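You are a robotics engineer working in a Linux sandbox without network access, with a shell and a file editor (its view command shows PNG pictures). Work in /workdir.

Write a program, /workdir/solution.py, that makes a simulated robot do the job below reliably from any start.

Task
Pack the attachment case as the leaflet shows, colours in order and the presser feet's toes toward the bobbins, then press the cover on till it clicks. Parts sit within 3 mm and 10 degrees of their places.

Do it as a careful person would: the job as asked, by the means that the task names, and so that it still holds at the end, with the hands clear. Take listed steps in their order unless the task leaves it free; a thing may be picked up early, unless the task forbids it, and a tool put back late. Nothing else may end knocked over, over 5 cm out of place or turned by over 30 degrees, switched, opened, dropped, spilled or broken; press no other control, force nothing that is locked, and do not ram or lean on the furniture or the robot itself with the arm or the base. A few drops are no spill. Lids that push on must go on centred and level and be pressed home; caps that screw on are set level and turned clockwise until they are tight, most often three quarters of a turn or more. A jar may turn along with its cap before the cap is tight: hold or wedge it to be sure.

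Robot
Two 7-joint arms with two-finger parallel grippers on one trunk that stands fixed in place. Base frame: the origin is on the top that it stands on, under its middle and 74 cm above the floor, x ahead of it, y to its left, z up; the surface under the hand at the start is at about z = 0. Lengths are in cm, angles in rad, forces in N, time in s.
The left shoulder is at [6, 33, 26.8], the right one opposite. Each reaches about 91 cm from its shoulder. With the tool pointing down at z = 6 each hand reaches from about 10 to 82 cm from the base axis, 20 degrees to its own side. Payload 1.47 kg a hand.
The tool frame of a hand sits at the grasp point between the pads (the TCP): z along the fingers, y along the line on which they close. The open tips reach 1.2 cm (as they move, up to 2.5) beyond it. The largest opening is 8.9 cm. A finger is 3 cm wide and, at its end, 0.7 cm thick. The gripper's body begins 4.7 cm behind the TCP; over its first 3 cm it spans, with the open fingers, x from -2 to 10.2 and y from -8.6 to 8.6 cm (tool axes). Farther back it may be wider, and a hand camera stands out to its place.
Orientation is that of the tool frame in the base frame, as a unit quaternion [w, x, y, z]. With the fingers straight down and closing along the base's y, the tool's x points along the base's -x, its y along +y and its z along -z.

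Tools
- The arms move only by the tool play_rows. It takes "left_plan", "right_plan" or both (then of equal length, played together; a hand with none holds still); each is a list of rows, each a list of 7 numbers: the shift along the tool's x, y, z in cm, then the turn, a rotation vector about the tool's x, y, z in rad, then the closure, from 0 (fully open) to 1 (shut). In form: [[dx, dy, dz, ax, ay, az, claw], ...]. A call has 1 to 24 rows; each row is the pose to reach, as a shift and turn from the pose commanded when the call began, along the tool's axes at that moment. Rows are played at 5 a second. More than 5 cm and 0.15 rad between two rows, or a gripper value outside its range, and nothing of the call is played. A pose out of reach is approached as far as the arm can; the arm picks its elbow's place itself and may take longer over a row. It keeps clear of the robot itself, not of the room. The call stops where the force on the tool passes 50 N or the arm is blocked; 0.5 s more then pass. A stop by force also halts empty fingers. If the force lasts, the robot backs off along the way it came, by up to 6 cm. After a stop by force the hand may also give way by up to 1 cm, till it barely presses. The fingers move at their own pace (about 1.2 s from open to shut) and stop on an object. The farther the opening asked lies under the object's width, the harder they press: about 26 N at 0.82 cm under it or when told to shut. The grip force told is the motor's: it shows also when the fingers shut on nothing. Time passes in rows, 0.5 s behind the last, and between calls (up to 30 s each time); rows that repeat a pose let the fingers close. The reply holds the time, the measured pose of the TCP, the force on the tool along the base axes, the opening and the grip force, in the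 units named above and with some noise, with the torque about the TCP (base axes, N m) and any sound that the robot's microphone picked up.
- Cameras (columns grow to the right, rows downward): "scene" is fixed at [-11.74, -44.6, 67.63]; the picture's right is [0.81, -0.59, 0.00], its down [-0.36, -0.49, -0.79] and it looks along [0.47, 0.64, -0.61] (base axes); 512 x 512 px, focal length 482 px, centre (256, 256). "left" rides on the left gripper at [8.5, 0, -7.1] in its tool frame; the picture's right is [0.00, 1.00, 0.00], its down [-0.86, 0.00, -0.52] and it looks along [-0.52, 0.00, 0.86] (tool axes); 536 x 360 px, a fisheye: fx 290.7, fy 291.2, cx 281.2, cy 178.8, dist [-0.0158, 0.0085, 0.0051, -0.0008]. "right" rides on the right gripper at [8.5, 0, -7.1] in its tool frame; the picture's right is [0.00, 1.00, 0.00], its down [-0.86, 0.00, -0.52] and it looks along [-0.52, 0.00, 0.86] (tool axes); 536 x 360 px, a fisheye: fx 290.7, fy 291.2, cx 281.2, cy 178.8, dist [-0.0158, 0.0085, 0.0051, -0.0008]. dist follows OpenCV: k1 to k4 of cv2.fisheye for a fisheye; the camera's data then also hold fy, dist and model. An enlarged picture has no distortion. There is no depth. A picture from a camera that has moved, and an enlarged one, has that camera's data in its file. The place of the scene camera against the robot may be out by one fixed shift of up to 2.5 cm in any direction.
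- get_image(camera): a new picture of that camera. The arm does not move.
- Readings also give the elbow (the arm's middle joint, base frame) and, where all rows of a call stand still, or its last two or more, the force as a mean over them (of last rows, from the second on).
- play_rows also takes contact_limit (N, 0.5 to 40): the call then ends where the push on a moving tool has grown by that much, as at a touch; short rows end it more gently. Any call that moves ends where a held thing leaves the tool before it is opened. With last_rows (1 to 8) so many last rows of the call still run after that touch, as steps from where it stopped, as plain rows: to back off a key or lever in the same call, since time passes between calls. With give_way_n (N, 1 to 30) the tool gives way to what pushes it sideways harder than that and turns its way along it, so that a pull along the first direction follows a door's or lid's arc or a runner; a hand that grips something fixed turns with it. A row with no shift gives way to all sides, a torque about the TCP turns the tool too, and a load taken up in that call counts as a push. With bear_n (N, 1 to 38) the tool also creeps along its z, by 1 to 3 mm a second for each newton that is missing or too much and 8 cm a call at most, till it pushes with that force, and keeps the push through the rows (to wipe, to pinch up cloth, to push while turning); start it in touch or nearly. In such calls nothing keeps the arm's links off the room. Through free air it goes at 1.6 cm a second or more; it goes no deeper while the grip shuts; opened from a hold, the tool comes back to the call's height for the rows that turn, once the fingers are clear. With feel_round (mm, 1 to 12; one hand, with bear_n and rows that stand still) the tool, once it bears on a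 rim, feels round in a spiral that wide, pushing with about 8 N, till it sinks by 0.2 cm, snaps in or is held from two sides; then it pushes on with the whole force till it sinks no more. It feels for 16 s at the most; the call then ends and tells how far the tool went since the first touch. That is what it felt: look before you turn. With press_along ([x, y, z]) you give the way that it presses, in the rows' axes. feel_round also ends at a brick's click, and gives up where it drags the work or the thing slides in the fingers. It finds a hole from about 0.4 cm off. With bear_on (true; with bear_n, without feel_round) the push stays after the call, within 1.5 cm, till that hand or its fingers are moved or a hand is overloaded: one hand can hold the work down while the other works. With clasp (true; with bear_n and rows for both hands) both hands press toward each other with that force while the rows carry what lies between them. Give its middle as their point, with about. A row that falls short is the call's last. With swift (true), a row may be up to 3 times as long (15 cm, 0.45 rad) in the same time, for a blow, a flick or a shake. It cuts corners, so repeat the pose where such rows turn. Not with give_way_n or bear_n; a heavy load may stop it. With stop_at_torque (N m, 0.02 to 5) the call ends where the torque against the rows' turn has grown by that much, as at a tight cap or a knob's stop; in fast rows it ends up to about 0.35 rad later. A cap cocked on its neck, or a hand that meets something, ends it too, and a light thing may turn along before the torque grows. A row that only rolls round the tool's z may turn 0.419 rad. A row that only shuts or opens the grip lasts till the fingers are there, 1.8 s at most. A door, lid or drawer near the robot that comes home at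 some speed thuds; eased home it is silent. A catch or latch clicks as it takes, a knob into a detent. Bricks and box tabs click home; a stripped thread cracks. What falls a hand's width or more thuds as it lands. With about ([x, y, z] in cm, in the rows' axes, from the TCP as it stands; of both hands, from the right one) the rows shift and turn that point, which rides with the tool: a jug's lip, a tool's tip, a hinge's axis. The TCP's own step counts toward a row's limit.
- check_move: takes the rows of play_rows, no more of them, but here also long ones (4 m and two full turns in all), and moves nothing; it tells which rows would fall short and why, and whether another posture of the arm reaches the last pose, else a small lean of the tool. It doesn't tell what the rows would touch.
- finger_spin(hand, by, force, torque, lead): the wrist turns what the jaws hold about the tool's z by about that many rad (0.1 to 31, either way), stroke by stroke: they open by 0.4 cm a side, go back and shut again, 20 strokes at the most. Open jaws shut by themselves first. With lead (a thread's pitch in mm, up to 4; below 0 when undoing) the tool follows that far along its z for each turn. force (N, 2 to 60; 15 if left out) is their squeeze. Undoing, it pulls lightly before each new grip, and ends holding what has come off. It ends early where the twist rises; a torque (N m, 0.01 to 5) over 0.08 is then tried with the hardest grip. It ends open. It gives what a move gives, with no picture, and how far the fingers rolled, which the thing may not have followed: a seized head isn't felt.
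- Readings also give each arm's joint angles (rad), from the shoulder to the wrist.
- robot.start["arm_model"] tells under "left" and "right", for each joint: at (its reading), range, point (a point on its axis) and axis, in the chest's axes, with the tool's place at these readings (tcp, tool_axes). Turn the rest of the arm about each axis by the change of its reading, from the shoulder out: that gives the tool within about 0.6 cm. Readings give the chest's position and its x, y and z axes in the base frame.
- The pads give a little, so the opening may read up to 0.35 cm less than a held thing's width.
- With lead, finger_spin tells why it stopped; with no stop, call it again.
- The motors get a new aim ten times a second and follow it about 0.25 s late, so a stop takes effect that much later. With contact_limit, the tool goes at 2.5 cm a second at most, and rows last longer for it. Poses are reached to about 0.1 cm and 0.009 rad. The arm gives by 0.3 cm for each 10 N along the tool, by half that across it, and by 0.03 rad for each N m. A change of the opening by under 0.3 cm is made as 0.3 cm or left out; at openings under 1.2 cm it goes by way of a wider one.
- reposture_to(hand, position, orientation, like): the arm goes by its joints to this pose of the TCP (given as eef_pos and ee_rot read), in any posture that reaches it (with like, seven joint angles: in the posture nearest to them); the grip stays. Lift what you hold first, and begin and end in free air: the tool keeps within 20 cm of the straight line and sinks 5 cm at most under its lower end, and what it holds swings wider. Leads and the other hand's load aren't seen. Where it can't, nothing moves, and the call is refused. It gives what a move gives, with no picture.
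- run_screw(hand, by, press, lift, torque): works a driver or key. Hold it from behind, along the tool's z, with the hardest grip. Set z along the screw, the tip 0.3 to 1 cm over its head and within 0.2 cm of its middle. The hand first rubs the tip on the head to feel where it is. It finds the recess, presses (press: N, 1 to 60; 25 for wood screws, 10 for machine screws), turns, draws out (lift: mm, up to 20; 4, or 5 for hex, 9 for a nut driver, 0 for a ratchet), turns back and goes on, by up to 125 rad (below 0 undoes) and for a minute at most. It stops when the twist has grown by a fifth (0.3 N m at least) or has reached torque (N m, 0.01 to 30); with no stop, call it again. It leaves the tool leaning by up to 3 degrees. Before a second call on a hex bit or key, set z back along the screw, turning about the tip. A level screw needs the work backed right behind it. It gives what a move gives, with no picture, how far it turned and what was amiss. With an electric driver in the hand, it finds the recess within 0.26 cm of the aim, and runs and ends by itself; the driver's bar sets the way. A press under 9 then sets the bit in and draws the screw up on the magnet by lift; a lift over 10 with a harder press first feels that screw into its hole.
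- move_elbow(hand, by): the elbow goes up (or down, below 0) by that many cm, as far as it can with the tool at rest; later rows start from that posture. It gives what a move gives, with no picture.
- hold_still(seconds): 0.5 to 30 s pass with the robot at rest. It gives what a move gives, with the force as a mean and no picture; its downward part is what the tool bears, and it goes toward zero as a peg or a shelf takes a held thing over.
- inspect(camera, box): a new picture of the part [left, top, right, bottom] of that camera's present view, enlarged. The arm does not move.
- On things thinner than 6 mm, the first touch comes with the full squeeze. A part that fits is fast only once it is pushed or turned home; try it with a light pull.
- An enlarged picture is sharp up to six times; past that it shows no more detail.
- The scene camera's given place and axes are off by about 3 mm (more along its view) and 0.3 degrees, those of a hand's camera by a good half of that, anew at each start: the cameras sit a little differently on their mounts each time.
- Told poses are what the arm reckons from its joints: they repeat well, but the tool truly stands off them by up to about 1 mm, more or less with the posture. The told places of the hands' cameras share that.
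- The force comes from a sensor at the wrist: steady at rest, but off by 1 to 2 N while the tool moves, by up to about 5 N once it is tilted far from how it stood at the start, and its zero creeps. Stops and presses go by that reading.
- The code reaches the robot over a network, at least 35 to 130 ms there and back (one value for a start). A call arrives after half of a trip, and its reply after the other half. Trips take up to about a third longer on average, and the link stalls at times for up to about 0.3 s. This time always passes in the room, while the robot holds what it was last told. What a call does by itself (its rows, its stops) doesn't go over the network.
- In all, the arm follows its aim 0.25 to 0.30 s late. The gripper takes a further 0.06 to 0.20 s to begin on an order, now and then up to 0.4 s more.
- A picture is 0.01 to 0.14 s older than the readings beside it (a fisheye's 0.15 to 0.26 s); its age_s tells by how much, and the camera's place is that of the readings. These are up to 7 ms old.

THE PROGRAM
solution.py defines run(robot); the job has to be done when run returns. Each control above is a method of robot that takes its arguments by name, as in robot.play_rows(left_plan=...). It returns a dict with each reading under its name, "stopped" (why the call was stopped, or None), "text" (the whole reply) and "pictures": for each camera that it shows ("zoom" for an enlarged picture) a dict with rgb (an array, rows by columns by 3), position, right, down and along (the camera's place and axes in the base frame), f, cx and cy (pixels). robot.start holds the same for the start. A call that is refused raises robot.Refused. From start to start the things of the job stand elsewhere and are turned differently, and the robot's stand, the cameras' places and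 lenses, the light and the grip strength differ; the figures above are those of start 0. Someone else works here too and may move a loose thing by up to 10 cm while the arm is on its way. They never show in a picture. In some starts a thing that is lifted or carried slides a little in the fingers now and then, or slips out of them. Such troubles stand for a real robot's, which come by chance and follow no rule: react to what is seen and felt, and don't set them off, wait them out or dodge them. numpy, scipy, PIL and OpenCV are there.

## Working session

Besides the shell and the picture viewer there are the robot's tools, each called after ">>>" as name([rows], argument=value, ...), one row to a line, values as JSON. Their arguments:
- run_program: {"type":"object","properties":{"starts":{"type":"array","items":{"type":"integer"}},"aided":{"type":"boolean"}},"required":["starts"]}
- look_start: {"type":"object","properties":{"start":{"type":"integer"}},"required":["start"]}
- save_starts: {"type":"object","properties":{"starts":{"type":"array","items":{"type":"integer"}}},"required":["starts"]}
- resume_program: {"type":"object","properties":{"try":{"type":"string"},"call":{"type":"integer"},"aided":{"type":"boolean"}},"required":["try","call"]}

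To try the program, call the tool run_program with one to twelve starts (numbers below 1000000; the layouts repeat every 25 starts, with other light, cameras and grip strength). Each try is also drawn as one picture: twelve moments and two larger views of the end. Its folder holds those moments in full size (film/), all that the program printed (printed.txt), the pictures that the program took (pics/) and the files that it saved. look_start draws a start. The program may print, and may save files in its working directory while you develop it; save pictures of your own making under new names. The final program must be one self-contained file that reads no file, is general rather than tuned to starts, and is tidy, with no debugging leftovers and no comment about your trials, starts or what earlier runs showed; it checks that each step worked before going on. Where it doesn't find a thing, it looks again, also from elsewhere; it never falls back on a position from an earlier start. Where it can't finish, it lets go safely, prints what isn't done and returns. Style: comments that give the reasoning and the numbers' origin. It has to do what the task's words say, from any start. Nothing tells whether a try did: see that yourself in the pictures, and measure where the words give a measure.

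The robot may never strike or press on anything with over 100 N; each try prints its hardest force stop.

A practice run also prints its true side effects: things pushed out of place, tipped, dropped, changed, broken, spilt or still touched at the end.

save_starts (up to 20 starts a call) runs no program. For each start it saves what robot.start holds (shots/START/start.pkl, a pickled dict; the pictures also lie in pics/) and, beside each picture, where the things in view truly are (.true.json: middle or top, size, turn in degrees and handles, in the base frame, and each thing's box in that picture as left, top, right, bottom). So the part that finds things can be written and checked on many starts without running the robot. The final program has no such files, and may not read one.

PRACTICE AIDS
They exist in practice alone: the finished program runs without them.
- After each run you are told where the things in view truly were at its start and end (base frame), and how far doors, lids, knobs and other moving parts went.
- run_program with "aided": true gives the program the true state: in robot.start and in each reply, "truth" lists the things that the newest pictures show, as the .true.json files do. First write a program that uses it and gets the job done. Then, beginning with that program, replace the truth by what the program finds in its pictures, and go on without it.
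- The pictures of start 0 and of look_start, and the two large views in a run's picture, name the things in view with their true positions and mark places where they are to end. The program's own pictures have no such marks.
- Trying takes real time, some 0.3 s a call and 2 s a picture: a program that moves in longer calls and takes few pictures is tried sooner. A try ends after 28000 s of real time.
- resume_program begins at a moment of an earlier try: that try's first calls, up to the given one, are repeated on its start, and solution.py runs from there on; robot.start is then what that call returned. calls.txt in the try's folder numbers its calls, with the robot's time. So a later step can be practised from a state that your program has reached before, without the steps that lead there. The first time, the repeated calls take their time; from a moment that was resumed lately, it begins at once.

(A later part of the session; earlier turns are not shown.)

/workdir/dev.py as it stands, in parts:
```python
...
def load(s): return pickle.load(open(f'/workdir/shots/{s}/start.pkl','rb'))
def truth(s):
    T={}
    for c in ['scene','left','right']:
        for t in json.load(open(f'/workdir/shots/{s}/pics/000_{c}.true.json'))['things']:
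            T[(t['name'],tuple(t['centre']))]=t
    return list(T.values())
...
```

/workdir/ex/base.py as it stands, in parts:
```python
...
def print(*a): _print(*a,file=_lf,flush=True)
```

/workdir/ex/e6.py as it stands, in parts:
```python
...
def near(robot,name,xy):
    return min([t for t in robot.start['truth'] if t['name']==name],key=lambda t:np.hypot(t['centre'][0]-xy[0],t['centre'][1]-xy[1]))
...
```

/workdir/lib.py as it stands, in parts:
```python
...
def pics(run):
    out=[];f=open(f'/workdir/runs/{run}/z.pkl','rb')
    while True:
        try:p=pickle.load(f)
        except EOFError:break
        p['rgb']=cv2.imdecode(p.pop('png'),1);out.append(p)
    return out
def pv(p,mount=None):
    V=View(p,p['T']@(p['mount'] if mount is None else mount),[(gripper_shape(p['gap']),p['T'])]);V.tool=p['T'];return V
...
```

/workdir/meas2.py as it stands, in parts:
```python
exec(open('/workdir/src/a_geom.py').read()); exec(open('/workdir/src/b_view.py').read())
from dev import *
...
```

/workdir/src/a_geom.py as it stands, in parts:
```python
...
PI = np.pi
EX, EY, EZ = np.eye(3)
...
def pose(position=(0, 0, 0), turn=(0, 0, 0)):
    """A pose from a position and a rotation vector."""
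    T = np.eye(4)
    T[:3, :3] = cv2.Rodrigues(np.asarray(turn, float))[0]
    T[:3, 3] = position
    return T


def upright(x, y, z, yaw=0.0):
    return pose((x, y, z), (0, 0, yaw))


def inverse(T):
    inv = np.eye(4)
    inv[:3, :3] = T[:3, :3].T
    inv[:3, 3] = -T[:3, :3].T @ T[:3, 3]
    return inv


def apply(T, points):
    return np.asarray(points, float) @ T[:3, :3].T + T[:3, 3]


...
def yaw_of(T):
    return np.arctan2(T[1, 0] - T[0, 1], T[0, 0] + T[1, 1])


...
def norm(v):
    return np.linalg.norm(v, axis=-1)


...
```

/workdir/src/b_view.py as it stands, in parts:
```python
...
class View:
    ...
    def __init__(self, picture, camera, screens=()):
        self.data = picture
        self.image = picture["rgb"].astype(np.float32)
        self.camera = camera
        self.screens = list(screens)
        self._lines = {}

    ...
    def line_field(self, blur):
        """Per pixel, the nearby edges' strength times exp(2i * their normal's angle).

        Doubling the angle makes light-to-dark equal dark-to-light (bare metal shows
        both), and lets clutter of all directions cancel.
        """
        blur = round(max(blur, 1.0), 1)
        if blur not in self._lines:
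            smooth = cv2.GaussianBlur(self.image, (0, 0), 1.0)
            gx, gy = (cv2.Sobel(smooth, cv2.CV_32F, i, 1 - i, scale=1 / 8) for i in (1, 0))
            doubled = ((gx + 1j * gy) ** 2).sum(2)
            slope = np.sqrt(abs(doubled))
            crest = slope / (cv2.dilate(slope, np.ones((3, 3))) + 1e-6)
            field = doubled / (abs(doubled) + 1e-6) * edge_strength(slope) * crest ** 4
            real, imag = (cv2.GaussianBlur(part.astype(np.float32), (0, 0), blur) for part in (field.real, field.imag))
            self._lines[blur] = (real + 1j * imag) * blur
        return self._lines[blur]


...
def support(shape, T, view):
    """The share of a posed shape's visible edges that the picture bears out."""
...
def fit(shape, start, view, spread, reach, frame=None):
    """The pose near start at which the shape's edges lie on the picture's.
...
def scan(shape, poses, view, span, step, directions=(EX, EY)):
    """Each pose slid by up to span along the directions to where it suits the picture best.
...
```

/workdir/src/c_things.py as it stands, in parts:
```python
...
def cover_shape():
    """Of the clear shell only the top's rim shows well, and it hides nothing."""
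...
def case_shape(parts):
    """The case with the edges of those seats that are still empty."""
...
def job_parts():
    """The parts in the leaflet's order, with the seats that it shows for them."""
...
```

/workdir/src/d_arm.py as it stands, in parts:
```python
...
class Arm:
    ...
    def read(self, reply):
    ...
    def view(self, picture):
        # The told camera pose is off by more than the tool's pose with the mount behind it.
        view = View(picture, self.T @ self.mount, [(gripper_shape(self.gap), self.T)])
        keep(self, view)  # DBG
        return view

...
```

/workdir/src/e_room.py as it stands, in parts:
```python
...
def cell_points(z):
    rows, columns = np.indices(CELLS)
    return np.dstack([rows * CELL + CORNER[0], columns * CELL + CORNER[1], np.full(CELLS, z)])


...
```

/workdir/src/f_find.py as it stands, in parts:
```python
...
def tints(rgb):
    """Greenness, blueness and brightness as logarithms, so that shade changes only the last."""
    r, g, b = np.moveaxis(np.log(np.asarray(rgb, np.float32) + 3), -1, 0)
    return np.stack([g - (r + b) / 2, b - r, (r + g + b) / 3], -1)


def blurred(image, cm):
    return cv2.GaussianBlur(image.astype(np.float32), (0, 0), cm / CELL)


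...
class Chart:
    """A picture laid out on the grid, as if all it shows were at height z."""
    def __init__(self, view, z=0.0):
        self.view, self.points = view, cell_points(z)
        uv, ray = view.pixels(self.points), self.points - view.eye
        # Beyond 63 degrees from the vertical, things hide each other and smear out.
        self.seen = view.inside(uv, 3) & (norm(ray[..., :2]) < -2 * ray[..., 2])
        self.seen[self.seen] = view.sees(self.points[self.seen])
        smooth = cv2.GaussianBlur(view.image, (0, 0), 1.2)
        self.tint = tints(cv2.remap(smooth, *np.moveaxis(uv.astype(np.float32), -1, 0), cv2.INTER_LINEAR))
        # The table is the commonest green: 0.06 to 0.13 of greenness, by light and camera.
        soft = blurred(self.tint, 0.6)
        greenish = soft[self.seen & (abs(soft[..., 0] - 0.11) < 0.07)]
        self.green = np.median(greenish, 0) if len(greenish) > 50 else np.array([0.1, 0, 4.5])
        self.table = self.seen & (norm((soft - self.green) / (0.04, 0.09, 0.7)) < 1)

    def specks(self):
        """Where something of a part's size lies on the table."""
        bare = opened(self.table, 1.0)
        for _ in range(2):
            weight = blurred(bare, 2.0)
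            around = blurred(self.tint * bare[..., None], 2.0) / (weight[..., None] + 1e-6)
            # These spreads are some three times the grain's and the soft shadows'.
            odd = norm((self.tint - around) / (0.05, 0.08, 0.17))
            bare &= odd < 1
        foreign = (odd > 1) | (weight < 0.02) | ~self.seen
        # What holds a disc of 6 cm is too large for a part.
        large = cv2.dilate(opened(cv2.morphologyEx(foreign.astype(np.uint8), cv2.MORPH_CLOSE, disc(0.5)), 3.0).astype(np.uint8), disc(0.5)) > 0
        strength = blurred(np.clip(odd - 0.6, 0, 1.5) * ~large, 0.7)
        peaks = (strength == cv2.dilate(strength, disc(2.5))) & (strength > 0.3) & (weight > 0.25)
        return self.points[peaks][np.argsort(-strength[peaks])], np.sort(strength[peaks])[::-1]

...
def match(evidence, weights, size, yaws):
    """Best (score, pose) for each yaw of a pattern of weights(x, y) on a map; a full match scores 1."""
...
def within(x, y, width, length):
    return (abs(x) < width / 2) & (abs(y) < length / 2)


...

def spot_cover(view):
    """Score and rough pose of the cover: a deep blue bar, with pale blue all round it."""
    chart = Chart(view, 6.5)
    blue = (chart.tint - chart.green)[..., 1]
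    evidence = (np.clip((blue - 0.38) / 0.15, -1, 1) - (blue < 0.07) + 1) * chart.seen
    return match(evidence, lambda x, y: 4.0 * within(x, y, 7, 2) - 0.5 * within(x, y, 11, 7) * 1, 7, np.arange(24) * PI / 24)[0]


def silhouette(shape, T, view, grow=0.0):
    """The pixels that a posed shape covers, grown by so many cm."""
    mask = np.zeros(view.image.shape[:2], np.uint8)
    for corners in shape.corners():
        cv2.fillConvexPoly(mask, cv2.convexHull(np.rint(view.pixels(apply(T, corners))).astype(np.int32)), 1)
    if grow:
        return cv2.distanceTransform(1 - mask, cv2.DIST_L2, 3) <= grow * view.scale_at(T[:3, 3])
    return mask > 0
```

View /workdir/v/a.png

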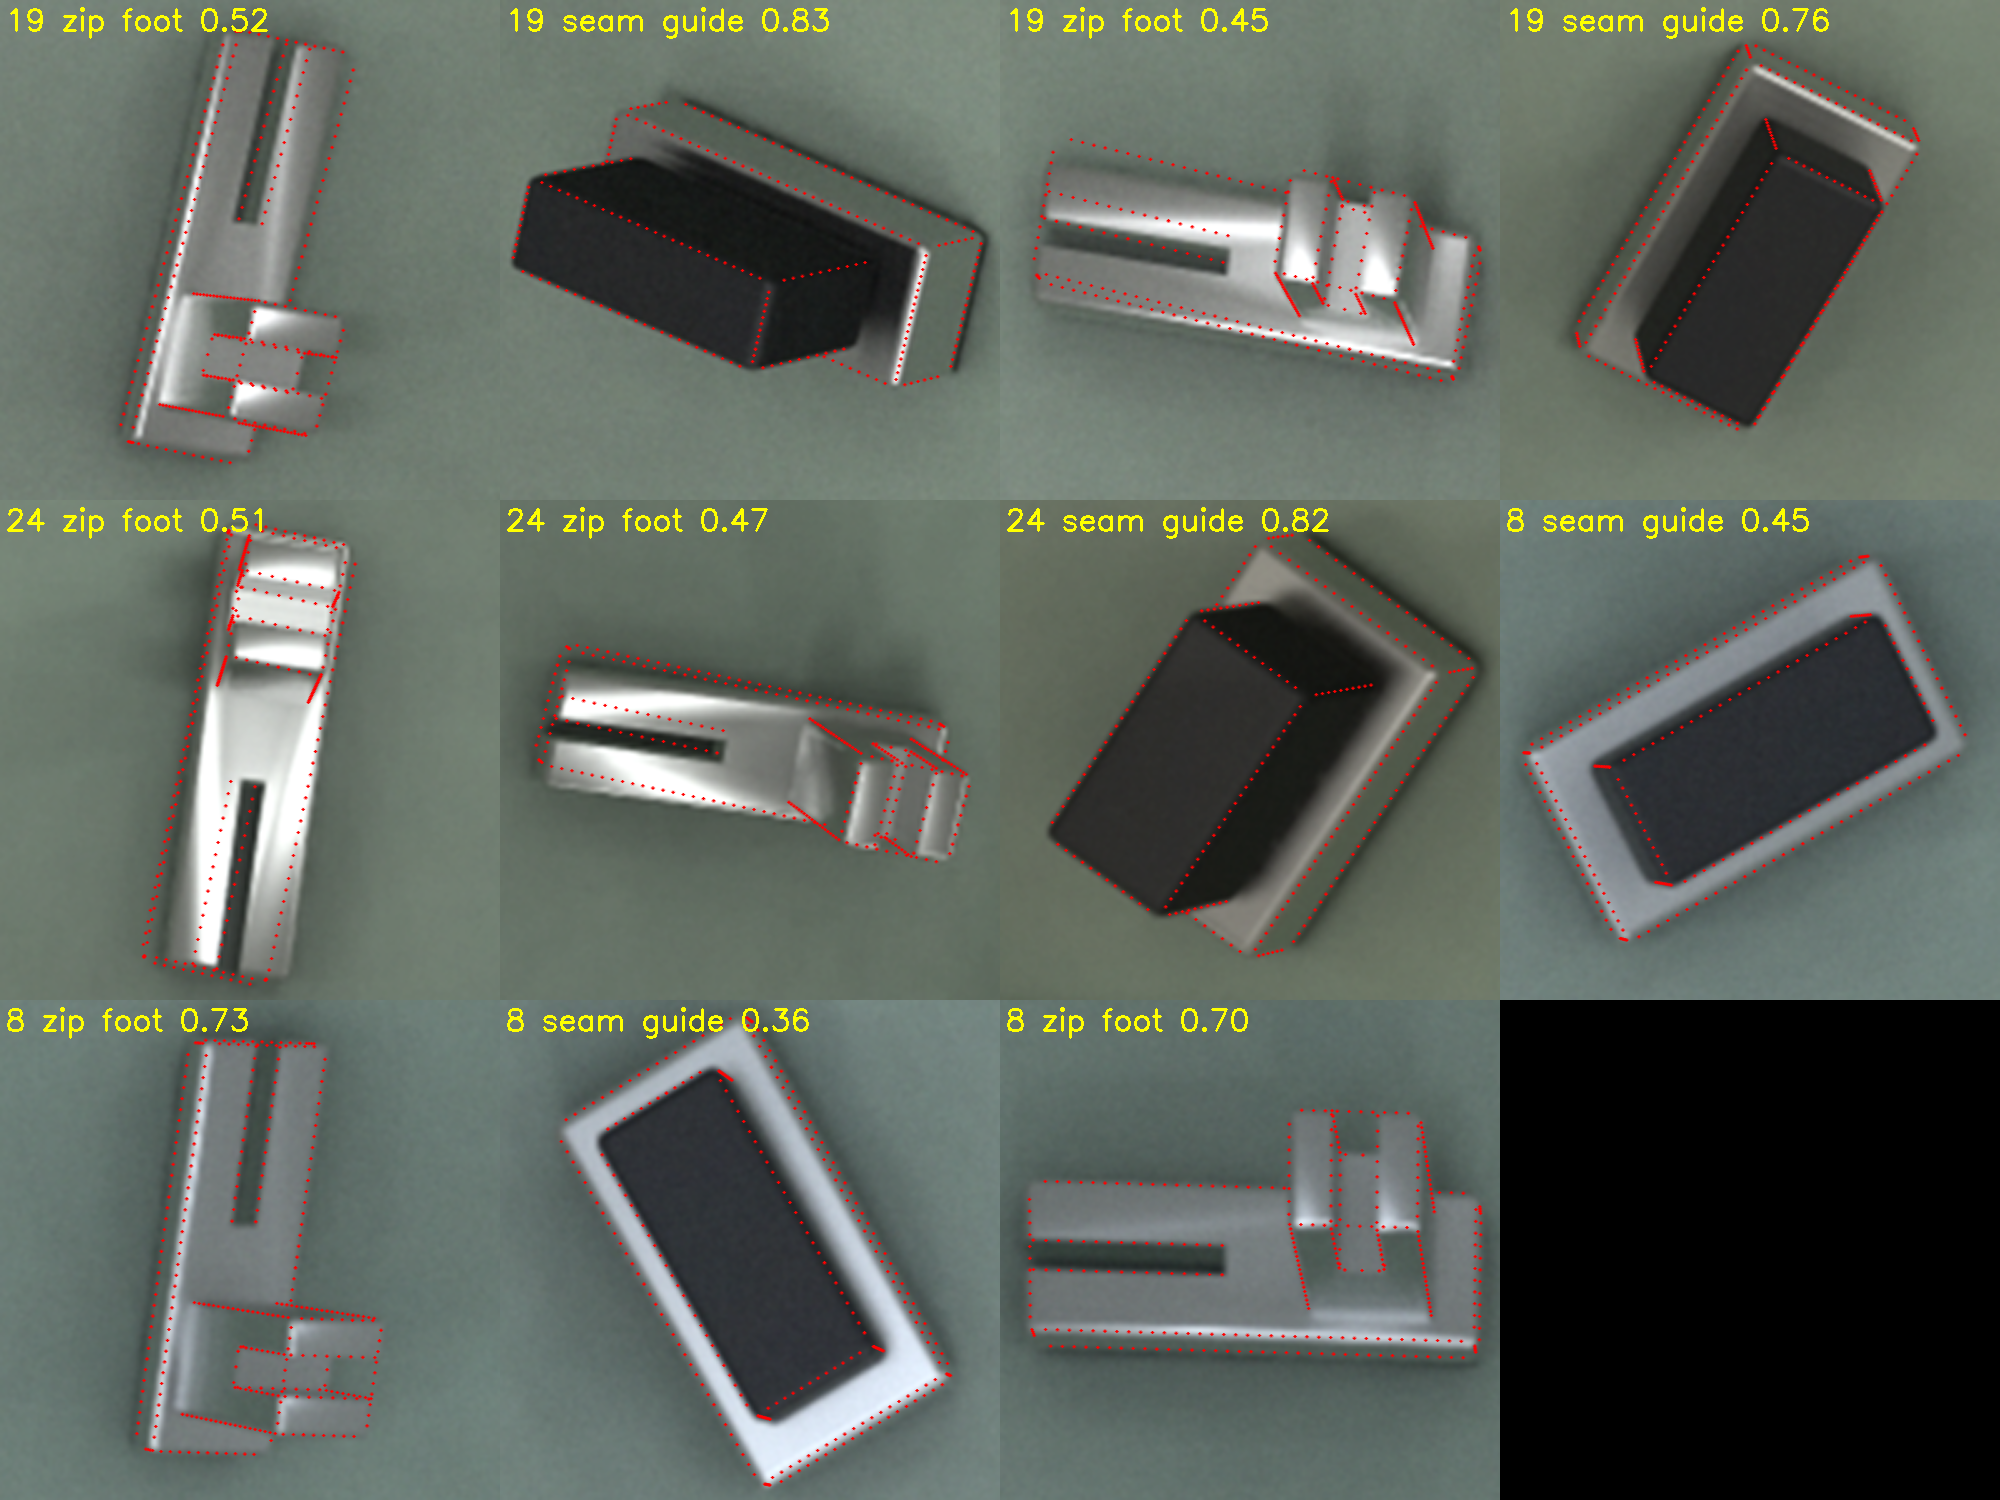

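```bash
cd /workdir && cat > tmp.py <<'E'
from lib import *
o=pickle.load(open('v/cls.pkl','rb'))
P=job_parts();K={}
for p in P:K.setdefault({'bobbin':'plastic bobbin','pack':'needle pack'}.get(p.name.split()[-1],p.name),p)
C={};R={}
for x in o:
    if x['name']:
        if x['s'] not in C:C[x['s']]=pics(f"013_start{x['s']}")
        V=pv(C[x['s']][x['n']]);k=x['name'];T=x['res'][k][1]
        hsv=cv2.cvtColor(cv2.GaussianBlur(V.image,(0,0),2)/255,cv2.COLOR_RGB2HSV);m=silhouette(K[k].shape,T,V);h=hsv[m];tb=np.median(hsv[~m],0)
        w=h[h[:,1]>np.percentile(h[:,1],50)];H=(np.degrees(np.angle(np.exp(1j*np.radians(w[:,0])).mean()))+20)%360-20
        R.setdefault(k,[]).append((H,np.percentile(h[:,1],70),tb[1],np.percentile(h[:,2],30)/tb[2]))
for k,v in R.items():print(k,' '.join('%d/%d/%d/%d'%(a,b*100,c*100,d*100) for a,b,c,d in sorted(v)))
E
python tmp.py
```

```text
needle pack 19/60/6/129 19/64/6/139 20/62/7/137 22/72/15/139 23/78/9/134 23/74/16/137 24/80/11/133 24/81/11/120 24/73/10/116 24/79/10/118 24/76/9/114 24/74/12/126 24/72/11/97 24/75/12/119 25/73/11/75 25/78/11/118 25/78/9/96 25/78/13/58 270/51/12/86 272/56/12/84 274/47/11/82 276/53/11/78 278/51/6/87 279/53/7/85 279/61/11/43 282/56/11/54 282/51/11/48 283/55/10/76 283/51/10/66 283/55/10/76 285/44/14/30 290/51/15/74 291/43/15/77
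oil bottle 26/39/6/78 26/39/6/82 27/47/16/103 27/47/16/104 28/41/11/82 28/34/12/100 28/42/9/76 29/43/10/77 29/38/11/86 29/43/11/76 29/34/13/93 29/41/8/68 31/41/11/75 31/39/10/69 32/39/10/67 37/37/12/57
plastic bobbin 0/60/13/99 0/62/13/98 1/58/8/107 2/65/9/99 2/58/11/95 2/66/12/97 2/68/8/91 2/67/9/96 2/58/11/104 2/64/10/105 3/70/10/88 3/71/11/96 5/76/18/83 42/53/10/130 43/65/10/122 44/78/9/120 44/74/8/128 44/78/6/109 44/78/6/99 44/81/16/99 44/83/16/90 45/59/11/129 45/73/14/76 46/78/10/111 46/78/10/107 47/74/11/106 48/76/13/92 48/76/13/90 49/70/12/56 128/54/15/54 128/54/15/52 130/39/10/77 132/49/10/59 133/40/9/79 133/53/10/71 134/60/11/62 135/59/11/58 136/31/9/79 136/28/9/89 137/50/6/74 137/61/12/53 138/34/6/83 140/59/13/61 141/61/13/58 218/66/16/65 218/65/16/69 219/72/12/70 219/71/10/53 219/65/11/85 219/59/10/80 220/67/12/88 221/73/13/96 221/71/13/97 221/66/9/89 223/64/9/97 223/62/6/97 223/41/10/105 224/58/6/98 224/46/9/97 227/35/9/108
hemming foot 39/75/9/100 39/77/9/91 40/76/7/78 40/74/6/78 40/78/11/75 40/79/11/77 40/81/16/71 40/82/16/68 42/79/10/73 43/79/10/66 43/76/11/81 43/74/10/77 43/71/11/93 44/72/12/67 44/75/13/77 44/75/13/80
seam guide 20/4/7/37 43/4/9/50 45/4/8/33 61/5/9/45 61/13/16/32 63/14/16/31 83/13/14/38 83/8/12/33 135/9/10/24 138/12/11/37 186/7/11/46 210/13/13/38 212/13/13/41 232/5/6/34 248/6/6/41
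bobbin case 59/11/15/97 62/13/15/87 65/15/15/79 68/16/15/74 73/9/9/73 77/10/10/74 79/9/9/76 79/10/10/73 81/8/8/76 85/11/11/75 85/11/11/75 99/8/8/80 112/12/11/71 117/6/7/78 119/10/9/78 120/10/10/71 124/7/6/70 126/11/11/73 127/11/11/68 129/9/10/75 130/10/10/74 131/11/11/88 133/10/10/81 134/11/11/73 136/11/11/68 149/7/6/85 167/13/13/77 169/13/13/76 173/13/13/77 174/13/13/77
zip foot 67/14/16/75 68/15/16/75 71/5/8/64 83/3/6/77 91/11/10/71 92/7/9/72 108/7/11/83 109/3/6/79 114/5/10/100 115/4/10/86 117/4/9/88 126/11/12/73 150/4/11/106 169/9/13/86 175/9/13/90
gliding foot 17/4/6/86 36/4/7/87 45/8/8/82 45/9/11/89 47/8/7/81 51/16/16/85 51/9/11/82 53/16/16/83 73/3/9/99 75/6/11/105 76/7/12/98 83/4/9/87 106/5/11/85 109/6/11/88 165/8/13/82 186/7/15/99
```

```bash
cd /workdir && cat > tmp.py <<'E'
from lib import *
import glob
for r in sorted(glob.glob('runs/013_*'))+['runs/012_start0','runs/012_start3']:
    s=int(r.split('start')[1]);t=[t for t in truth(s) if 'cover' in t['name']][0];T=upright(*t['centre'][:2],0,np.radians(t['yaw']));row=[]
    for p in pics(r[5:]):
        if p['tag']!='survey':continue
        C=Chart(pv(p),6.5);L=apply(inverse(T),C.points);a=within(L[...,0],L[...,1],5,1)&C.seen;b=within(L[...,0],L[...,1],14,10)&~within(L[...,0],L[...,1],10,5)&C.seen
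        if a.sum()>10 and b.sum()>10:row.append('%s %s'%(np.round(np.median(C.tint[a]-C.green,0),2),np.round(np.median(C.tint[b]-C.green,0),2)))
    print(s,*row[:3],sep=' | ')
E
python tmp.py
```

```text
12
14 | [-0.12  0.57 -0.65] [-0.04  0.09 -0.21] | [-0.14  0.63 -0.5 ] [-0.04  0.1  -0.11]
17 | [-0.13  0.61 -0.67] [-0.04  0.11 -0.18] | [-0.13  0.61 -0.54] [-0.04  0.1  -0.12]
19 | [-0.12  0.62 -0.8 ] [-0.03  0.09 -0.24] | [-0.13  0.66 -0.54] [-0.03  0.1  -0.13]
21 | [-0.13  0.63 -0.53] [-0.03  0.12 -0.18] | [-0.14  0.48 -0.31] [-0.03  0.1  -0.05] | [-0.12  0.63 -0.5 ] [-0.03  0.11 -0.14]
24
6
8 | [-0.13  0.61 -0.66] [-0.04  0.1  -0.13] | [-0.13  0.64 -0.55] [-0.04  0.1  -0.11]
0 | [-0.13  0.61 -0.75] [-0.03  0.09 -0.19] | [-0.12  0.66 -0.52] [-0.03  0.1  -0.11]
3 | [-0.12  0.63 -0.59] [-0.03  0.11 -0.19] | [-0.15  0.46 -0.25] [-0.04  0.1   0.01] | [-0.15  0.43 -0.29] [-0.04  0.1  -0.07]
```

```bash
cd /workdir && python - <<'E'
s=open('src/f_find.py').read()
a=s.index('def spot_cover');b=s.index('def silhouette')
s=s[:a]+'''def spot_cover(view):
    """Score and rough pose of the cover: a bar 0.6 bluer than the table, amid a shell 0.1 bluer."""
    def weights(x, y):
        return 6.0 * within(x, y, 7, 1.6) - (within(x, y, 12, 9) & ~within(x, y, 9, 4))

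    chart = Chart(view, 6.5)
    _, blue, bright = np.moveaxis(blurred(chart.tint - chart.green, 0.3), -1, 0)
    evidence = 1.0 * (blue > 0.3) - ((abs(blue - 0.11) < 0.07) & (bright > -0.4))
    return match(evidence * chart.seen, weights, 8, np.arange(24) * PI / 24)[0]


def spot_leaflets(charts):
    """Poses of the standing leaflets, from where their 42 cm wide faces meet the table."""
    def weights(x, y):
        return (1.0 * within(x, y - 1.25, 42, 2) - within(x, y + 1.25, 42, 2)
                - 4.0 * within(abs(x) - 23, y - 1.25, 3, 2))

    paper = [c.seen & ~c.table & (c.tint[..., 2] > c.green[2] - 0.25) for c in charts]
    evidence = sum(1.0 * p - c.table for p, c in zip(paper, charts)) / np.maximum(sum(c.seen for c in charts), 1)
    poses = []
    for _ in range(2):
        score, T = match(evidence, weights, 26, np.arange(144) * PI / 72)[0]
        log("leaflet", score, T[:2, 3], np.degrees(yaw_of(T)))  # DBG
        if score < 0.65:
            break
        poses.append(T)
        evidence[norm(cell_points(0) - T[:3, 3]) < 24] = 0
    return poses


'''+s[b:]+'''

def hued(view, hue):
    """The pixels within 20 degrees of a hue; for None, those of bare metal or black."""
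    h, saturation, value = cv2.split(cv2.cvtColor(view.smooth / 255, cv2.COLOR_RGB2HSV))
    # Table and metal stay under 0.2 of saturation, the coloured parts over 0.3; black is too grainy to tell.
    coloured = (saturation > 0.25) & (value > 0.12)
    return ~coloured if hue is None else coloured & (abs((h - hue + 180) % 360 - 180) < 20)


def merit(part, T, view):
    """How well a picture shows a part at T: the support of its edges, if it has the right colour."""
    covered = silhouette(part.shape, T, view)
    share = hued(view, part.hue)[covered].mean() if covered.any() else 0
    return support(part.shape, T, view) * min(1, share / (0.85 if part.hue is None else 0.15)) ** 2


def locate(part, view, near, span, yaws=None):
    """Merit and pose of a part that stands on the table within span of near."""
    if yaws is None:
        yaws = np.arange(0, max(part.alike, 0.1) - 0.01, PI / 12)
    best = (0.0, None)
    for _, rough in scan(part.shape, [upright(*near[:2], 0, yaw) for yaw in yaws], view, span, 0.14)[:3]:
        turns = np.linspace(-0.15, 0.15, 7) if part.alike else [0]
        T = scan(part.shape, [rough @ pose(turn=turn * EZ) for turn in turns], view, 0.25, 0.05)[0][1]
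        T = fit(part.shape, T, view, (0.1, 0.1, 0.02, 0.002, 0.002, 0.1 if part.alike else 0.002), 0.06)
        best = max(best, (merit(part, T, view), T), key=lambda pair: pair[0])
    return best


def refine(shape, rough, view, span, turn):
    """Support and pose of a large flat thing that is within span (cm) and turn (rad) of rough."""
    poses = [rough @ pose(turn=angle * EZ) for angle in np.linspace(-turn, turn, 2 * round(turn / 0.03) + 1)]
    fits = [fit(shape, T, view, (0.5, 0.5, 0.4, 0.01, 0.01, 0.03), 0.25)
            for T in [rough] + [T for _, T in scan(shape, poses, view, span, 0.15)[:2]]]
    return max(((support(shape, T, view), T) for T in fits), key=lambda pair: pair[0])
'''
s=s.replace('''        smooth = cv2.GaussianBlur(view.image, (0, 0), 1.2)
        self.tint = tints(cv2.remap(smooth,''','''        self.tint = tints(cv2.remap(view.smooth,''')
s=s.replace("return self.points[peaks][np.argsort(-strength[peaks])], np.sort(strength[peaks])[::-1]","return self.points[peaks][np.argsort(-strength[peaks])]")
open('src/f_find.py','w').write(s)
s=open('src/b_view.py').read()
s=s.replace('''        self.camera = camera
''','''        self.smooth = cv2.GaussianBlur(self.image, (0, 0), 1.0)
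        self.camera = camera
''')
s=s.replace('''            smooth = cv2.GaussianBlur(self.image, (0, 0), 1.0)
            gx, gy = (cv2.Sobel(smooth,''','''            gx, gy = (cv2.Sobel(self.smooth,''')
open('src/b_view.py','w').write(s)
E
sed -i '1i import os\nos.environ["OMP_NUM_THREADS"]=os.environ["OPENBLAS_NUM_THREADS"]="1"' lib.py
cat > tmp.py <<'E'
from lib import *
import glob,time
log=print;parts=job_parts();cs=case_shape(parts);cv=cover_shape()
import lib;lib.log=print
for r in sorted(glob.glob('runs/013_*'))+['runs/012_start0','runs/012_start3']:
    s=int(r.split('start')[1]);TR={t['name']:t for t in truth(s)};PP=pics(r[5:])
    t=TR['case leaflet'];a=np.radians(t['yaw']);print('==',s,apply(upright(*t['centre'][:2],0,a),(0,-9.65,0))[:2],t['yaw'],TR['clear cover']['centre'][:2],TR['clear cover']['yaw'])
    t0=time.time();spot_leaflets([Chart(pv(p)) for p in PP if p['tag']=='survey']);row=[]
    for p in PP:
        if p['tag']=='survey':
            sc,T=spot_cover(pv(p));row.append('%.2f %s %d'%(sc,T[:2,3],np.degrees(yaw_of(T))))
    print(*row,sep=' | ');row=[]
    for p in PP:
        if p['tag'][0] in('case','cover'):
            sc,T=refine(cs if p['tag'][0]=='case' else cv,p['tag'][1],pv(p),1.2,.09);row.append('%s %.2f %s'%(p['tag'][0],sc,T[:3,3].round(1)))
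    print(*row,sep=' | ')
E
python tmp.py
```

```text
== 12 [42.956 17.137] -92.0 [23.0, 38.9] 108.0
leaflet 0.76051784 [42.5 17. ] -90.00000000000001
leaflet 0.6626214 [ 22.5 -69.5] -90.00000000000001
0.39 [30.  -0.5] 0 | 0.38 [23.5 36. ] 112 | 0.11 [ 35.5 -30. ] 14
case 0.89 [26.1 13.7  0.1] | cover 0.32 [30.3  0.3 -0.2] | case 0.87 [25.9 13.6  0.1] | cover 0.32 [30.7  0.8  0.1] | cover 0.11 [ 35.3 -29.4  -0.1]
== 14 [41.874 31.827] -86.0 [20.5, 50.8] -50.0
leaflet 0.823826 [41.5 32. ] -85.00000000000001
leaflet 0.7453479 [ 23.  -59.5] -90.00000000000001
0.08 [ 10.5 -53. ] 90 | 0.32 [25.  9.] 0 | 0.25 [30.   8.5] 0 | 0.98 [20.5 50. ] 127 | 0.80 [20.5 51. ] 127 | 0.21 [23.5 45.5] 0
case 0.86 [26.2 23.5  0.1] | cover 0.34 [31.   9.4  0.1] | cover 0.37 [30.3  9.  -0.1] | case 0.90 [26.  23.1  0.2] | cover 0.75 [20.4 50.2  0.1] | case 0.87 [26.3 23.4  0.2] | cover 0.82 [20.7 50.7  0.2] | case 0.85 [26.  23.8  0.2] | cover 0.37 [67.3 48.1  0.1]
== 17 [52.351 33.932] -89.0 [25.5, 51.2] -131.0
leaflet 0.879288 [52.  34.5] -90.00000000000001
leaflet 0.6377427 [ 74.5 -33.5] -90.00000000000001
0.27 [ 20.5 -54. ] 0 | 0.32 [34.5  8.5] 0 | 0.33 [38.   7.5] 0 | 1.00 [25.5 51. ] 45 | 0.99 [25.5 51. ] 45 | 0.21 [24.5 45.5] 0
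case 0.26 [-13.6 -24.8   0.1] | case 0.85 [36.  23.7 -0. ] | cover 0.39 [39.7 10.1 -0.5] | case 0.17 [-12.8  -3.9   0. ] | cover 0.42 [33.   8.7  0.1] | case 0.84 [36.  23.5 -0.1] | cover 0.75 [25.5 51.  -0. ] | case 0.81 [35.9 23.4 -0.1] | cover 0.86 [25.5 50.9 -0. ] | case 0.78 [36.  23.4 -0.1] | cover 0.28 [38.7 15.7 -0.4]
== 19 [46.95 25.3 ] -90.0 [28.1, 53.2] -62.0
leaflet 0.89033175 [47.  25.5] -90.00000000000001
leaflet 0.75970876 [23.5 84. ] 0.0
0.15 [ 13.5 -54. ] 0 | 0.32 [35.  5.] 0 | 0.33 [28.5  4. ] 0 | 0.96 [28.5 52. ] 119 | 0.98 [28.5 52.5] 119 | 0.18 [21.5 15. ] 90
case 0.12 [-17.5 -25.1  -0.1] | case 0.88 [31.2 18.6  0.3] | cover 0.39 [35.5  5.9  0. ] | case 0.14 [-18.1  -3.6  -0. ] | cover 0.29 [34.7  5.  -0.6] | case 0.84 [31.  18.3 -0. ] | cover 0.76 [28.1 52.6  0.2] | case 0.83 [31.3 18.5  0. ] | cover 0.80 [28.4 53.   0.1] | case 0.82 [31.  18.8 -0. ] | cover 0.23 [28.2 28.6 -1. ]
== 21 [47.703 -1.309] -84.0 [19.9, 7.2] 11.0
leaflet 0.8022273 [47.5 -1.5] -82.50000000000001
leaflet 0.55926377 [ 75.  -33.5] -90.00000000000001
0.91 [20.5  7.5] 0 | 0.92 [20.   7.5] 7 | 0.93 [20.5  7. ] 7 | 0.18 [17.5  1. ] 0
case 0.87 [ 36.  -16.3   0. ] | cover 0.89 [20.1  7.1  0.2] | case 0.82 [ 36.  -16.4  -0.1] | cover 0.37 [19.9  7.1 -0. ] | case 0.89 [ 36.2 -16.6  -0. ] | cover 0.88 [20.3  6.9  0.1] | case 0.85 [ 35.8 -16.5   0. ] | cover 0.30 [ 39.  -25.1  -0.5]
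== 24 [42.751 12.068] -91.0 [29.1, 37.3] 115.0
leaflet 0.80774677 [42.5 13. ] -90.00000000000001
leaflet 0.670712 [ 65.  -28.5] -90.00000000000001
0.34 [25. -5.] 0 | 0.31 [29.5 34.5] 119 | 0.17 [25.5 -3.5] 0 | 0.14 [-3.  -0.5] 0
case 0.89 [25.8  8.5 -0.1] | cover 0.37 [30.  -3.8 -0.3] | case 0.84 [26.   8.3 -0.1] | cover 0.34 [31.  -3.5 -0.1] | cover 0.31 [30.3 -2.9 -0.3] | case 0.79 [26.2  8.4  0.2] | cover 0.28 [24.5  0.3 -0.6]
== 6 [42.25 12.5 ] -90.0 [27.3, 43.9] -179.0
leaflet 0.76031554 [42.  14.5] -90.00000000000001
leaflet 0.6953884 [ 65.  -28.5] -90.00000000000001
0.33 [25. -5.] 0 | 0.27 [31. -4.] 0 | 0.19 [30. -3.] 0
case 0.89 [25.9  8.4  0.1] | cover 0.36 [29.8 -3.9 -0.1] | case 0.85 [26.1  8.5  0.2] | cover 0.33 [31.  -3.3  0.1] | cover 0.36 [30.2 -2.4  0. ]
== 8 [47.25 22.5 ] -90.0 [32.2, 49.7] 138.0
leaflet 0.8965615 [47.  22.5] -90.00000000000001
leaflet 0.7487864 [24.  84.5] 0.0
0.15 [48. -9.] 45 | 0.25 [ 20.5 -60.5] 90 | 0.32 [34.5  4. ] 0 | 1.00 [32.  49.5] 135 | 1.00 [32.5 49.5] 135 | 0.22 [34. 45.] 0
case 0.13 [-17.6 -25.1  -0. ] | cover 0.21 [47.5 -7.3 -0.2] | case 0.76 [31.1 18.8  0.8] | cover 0.31 [35.3  5.5  0.3] | case 0.09 [-17.2  -4.7  -0.1] | cover 0.29 [34.9  5.2 -0.4] | case 0.84 [30.9 18.5  0.2] | cover 0.72 [32.2 49.3  0.4] | case 0.85 [31.1 18.5  0.2] | cover 0.81 [32.3 49.4  0.4] | case 0.81 [31.  18.5  0.2] | cover 0.27 [34.6 28.5 -0.5]
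== 0 [52.65 29.6 ] -90.0 [37.6, 55.6] -94.0
leaflet 0.88019824 [52.5 30. ] -90.00000000000001
leaflet 0.690534 [ 75.  -32.5] -90.00000000000001
0.19 [ 20.5 -60. ] 0 | 0.33 [38.5  9. ] 0 | 0.32 [33.  8.] 0 | 0.85 [37.5 54.5] 90 | 0.99 [37.5 55. ] 90 | 0.14 [25.  3.] 82

== 3 [43.222 -7.776] -83.0 [20.0, 14.5] 23.0
leaflet 0.8742896 [43. -8.] -82.50000000000001
leaflet 0.64037216 [70.  32.5] -90.00000000000001
0.36 [20. 13.] 14 | 0.99 [20. 14.] 22 | 0.11 [22. -8.] 90 | 0.97 [20.  14.5] 22 | 0.95 [20.  14.5] 22 | 0.90 [20.5 15. ] 22
```

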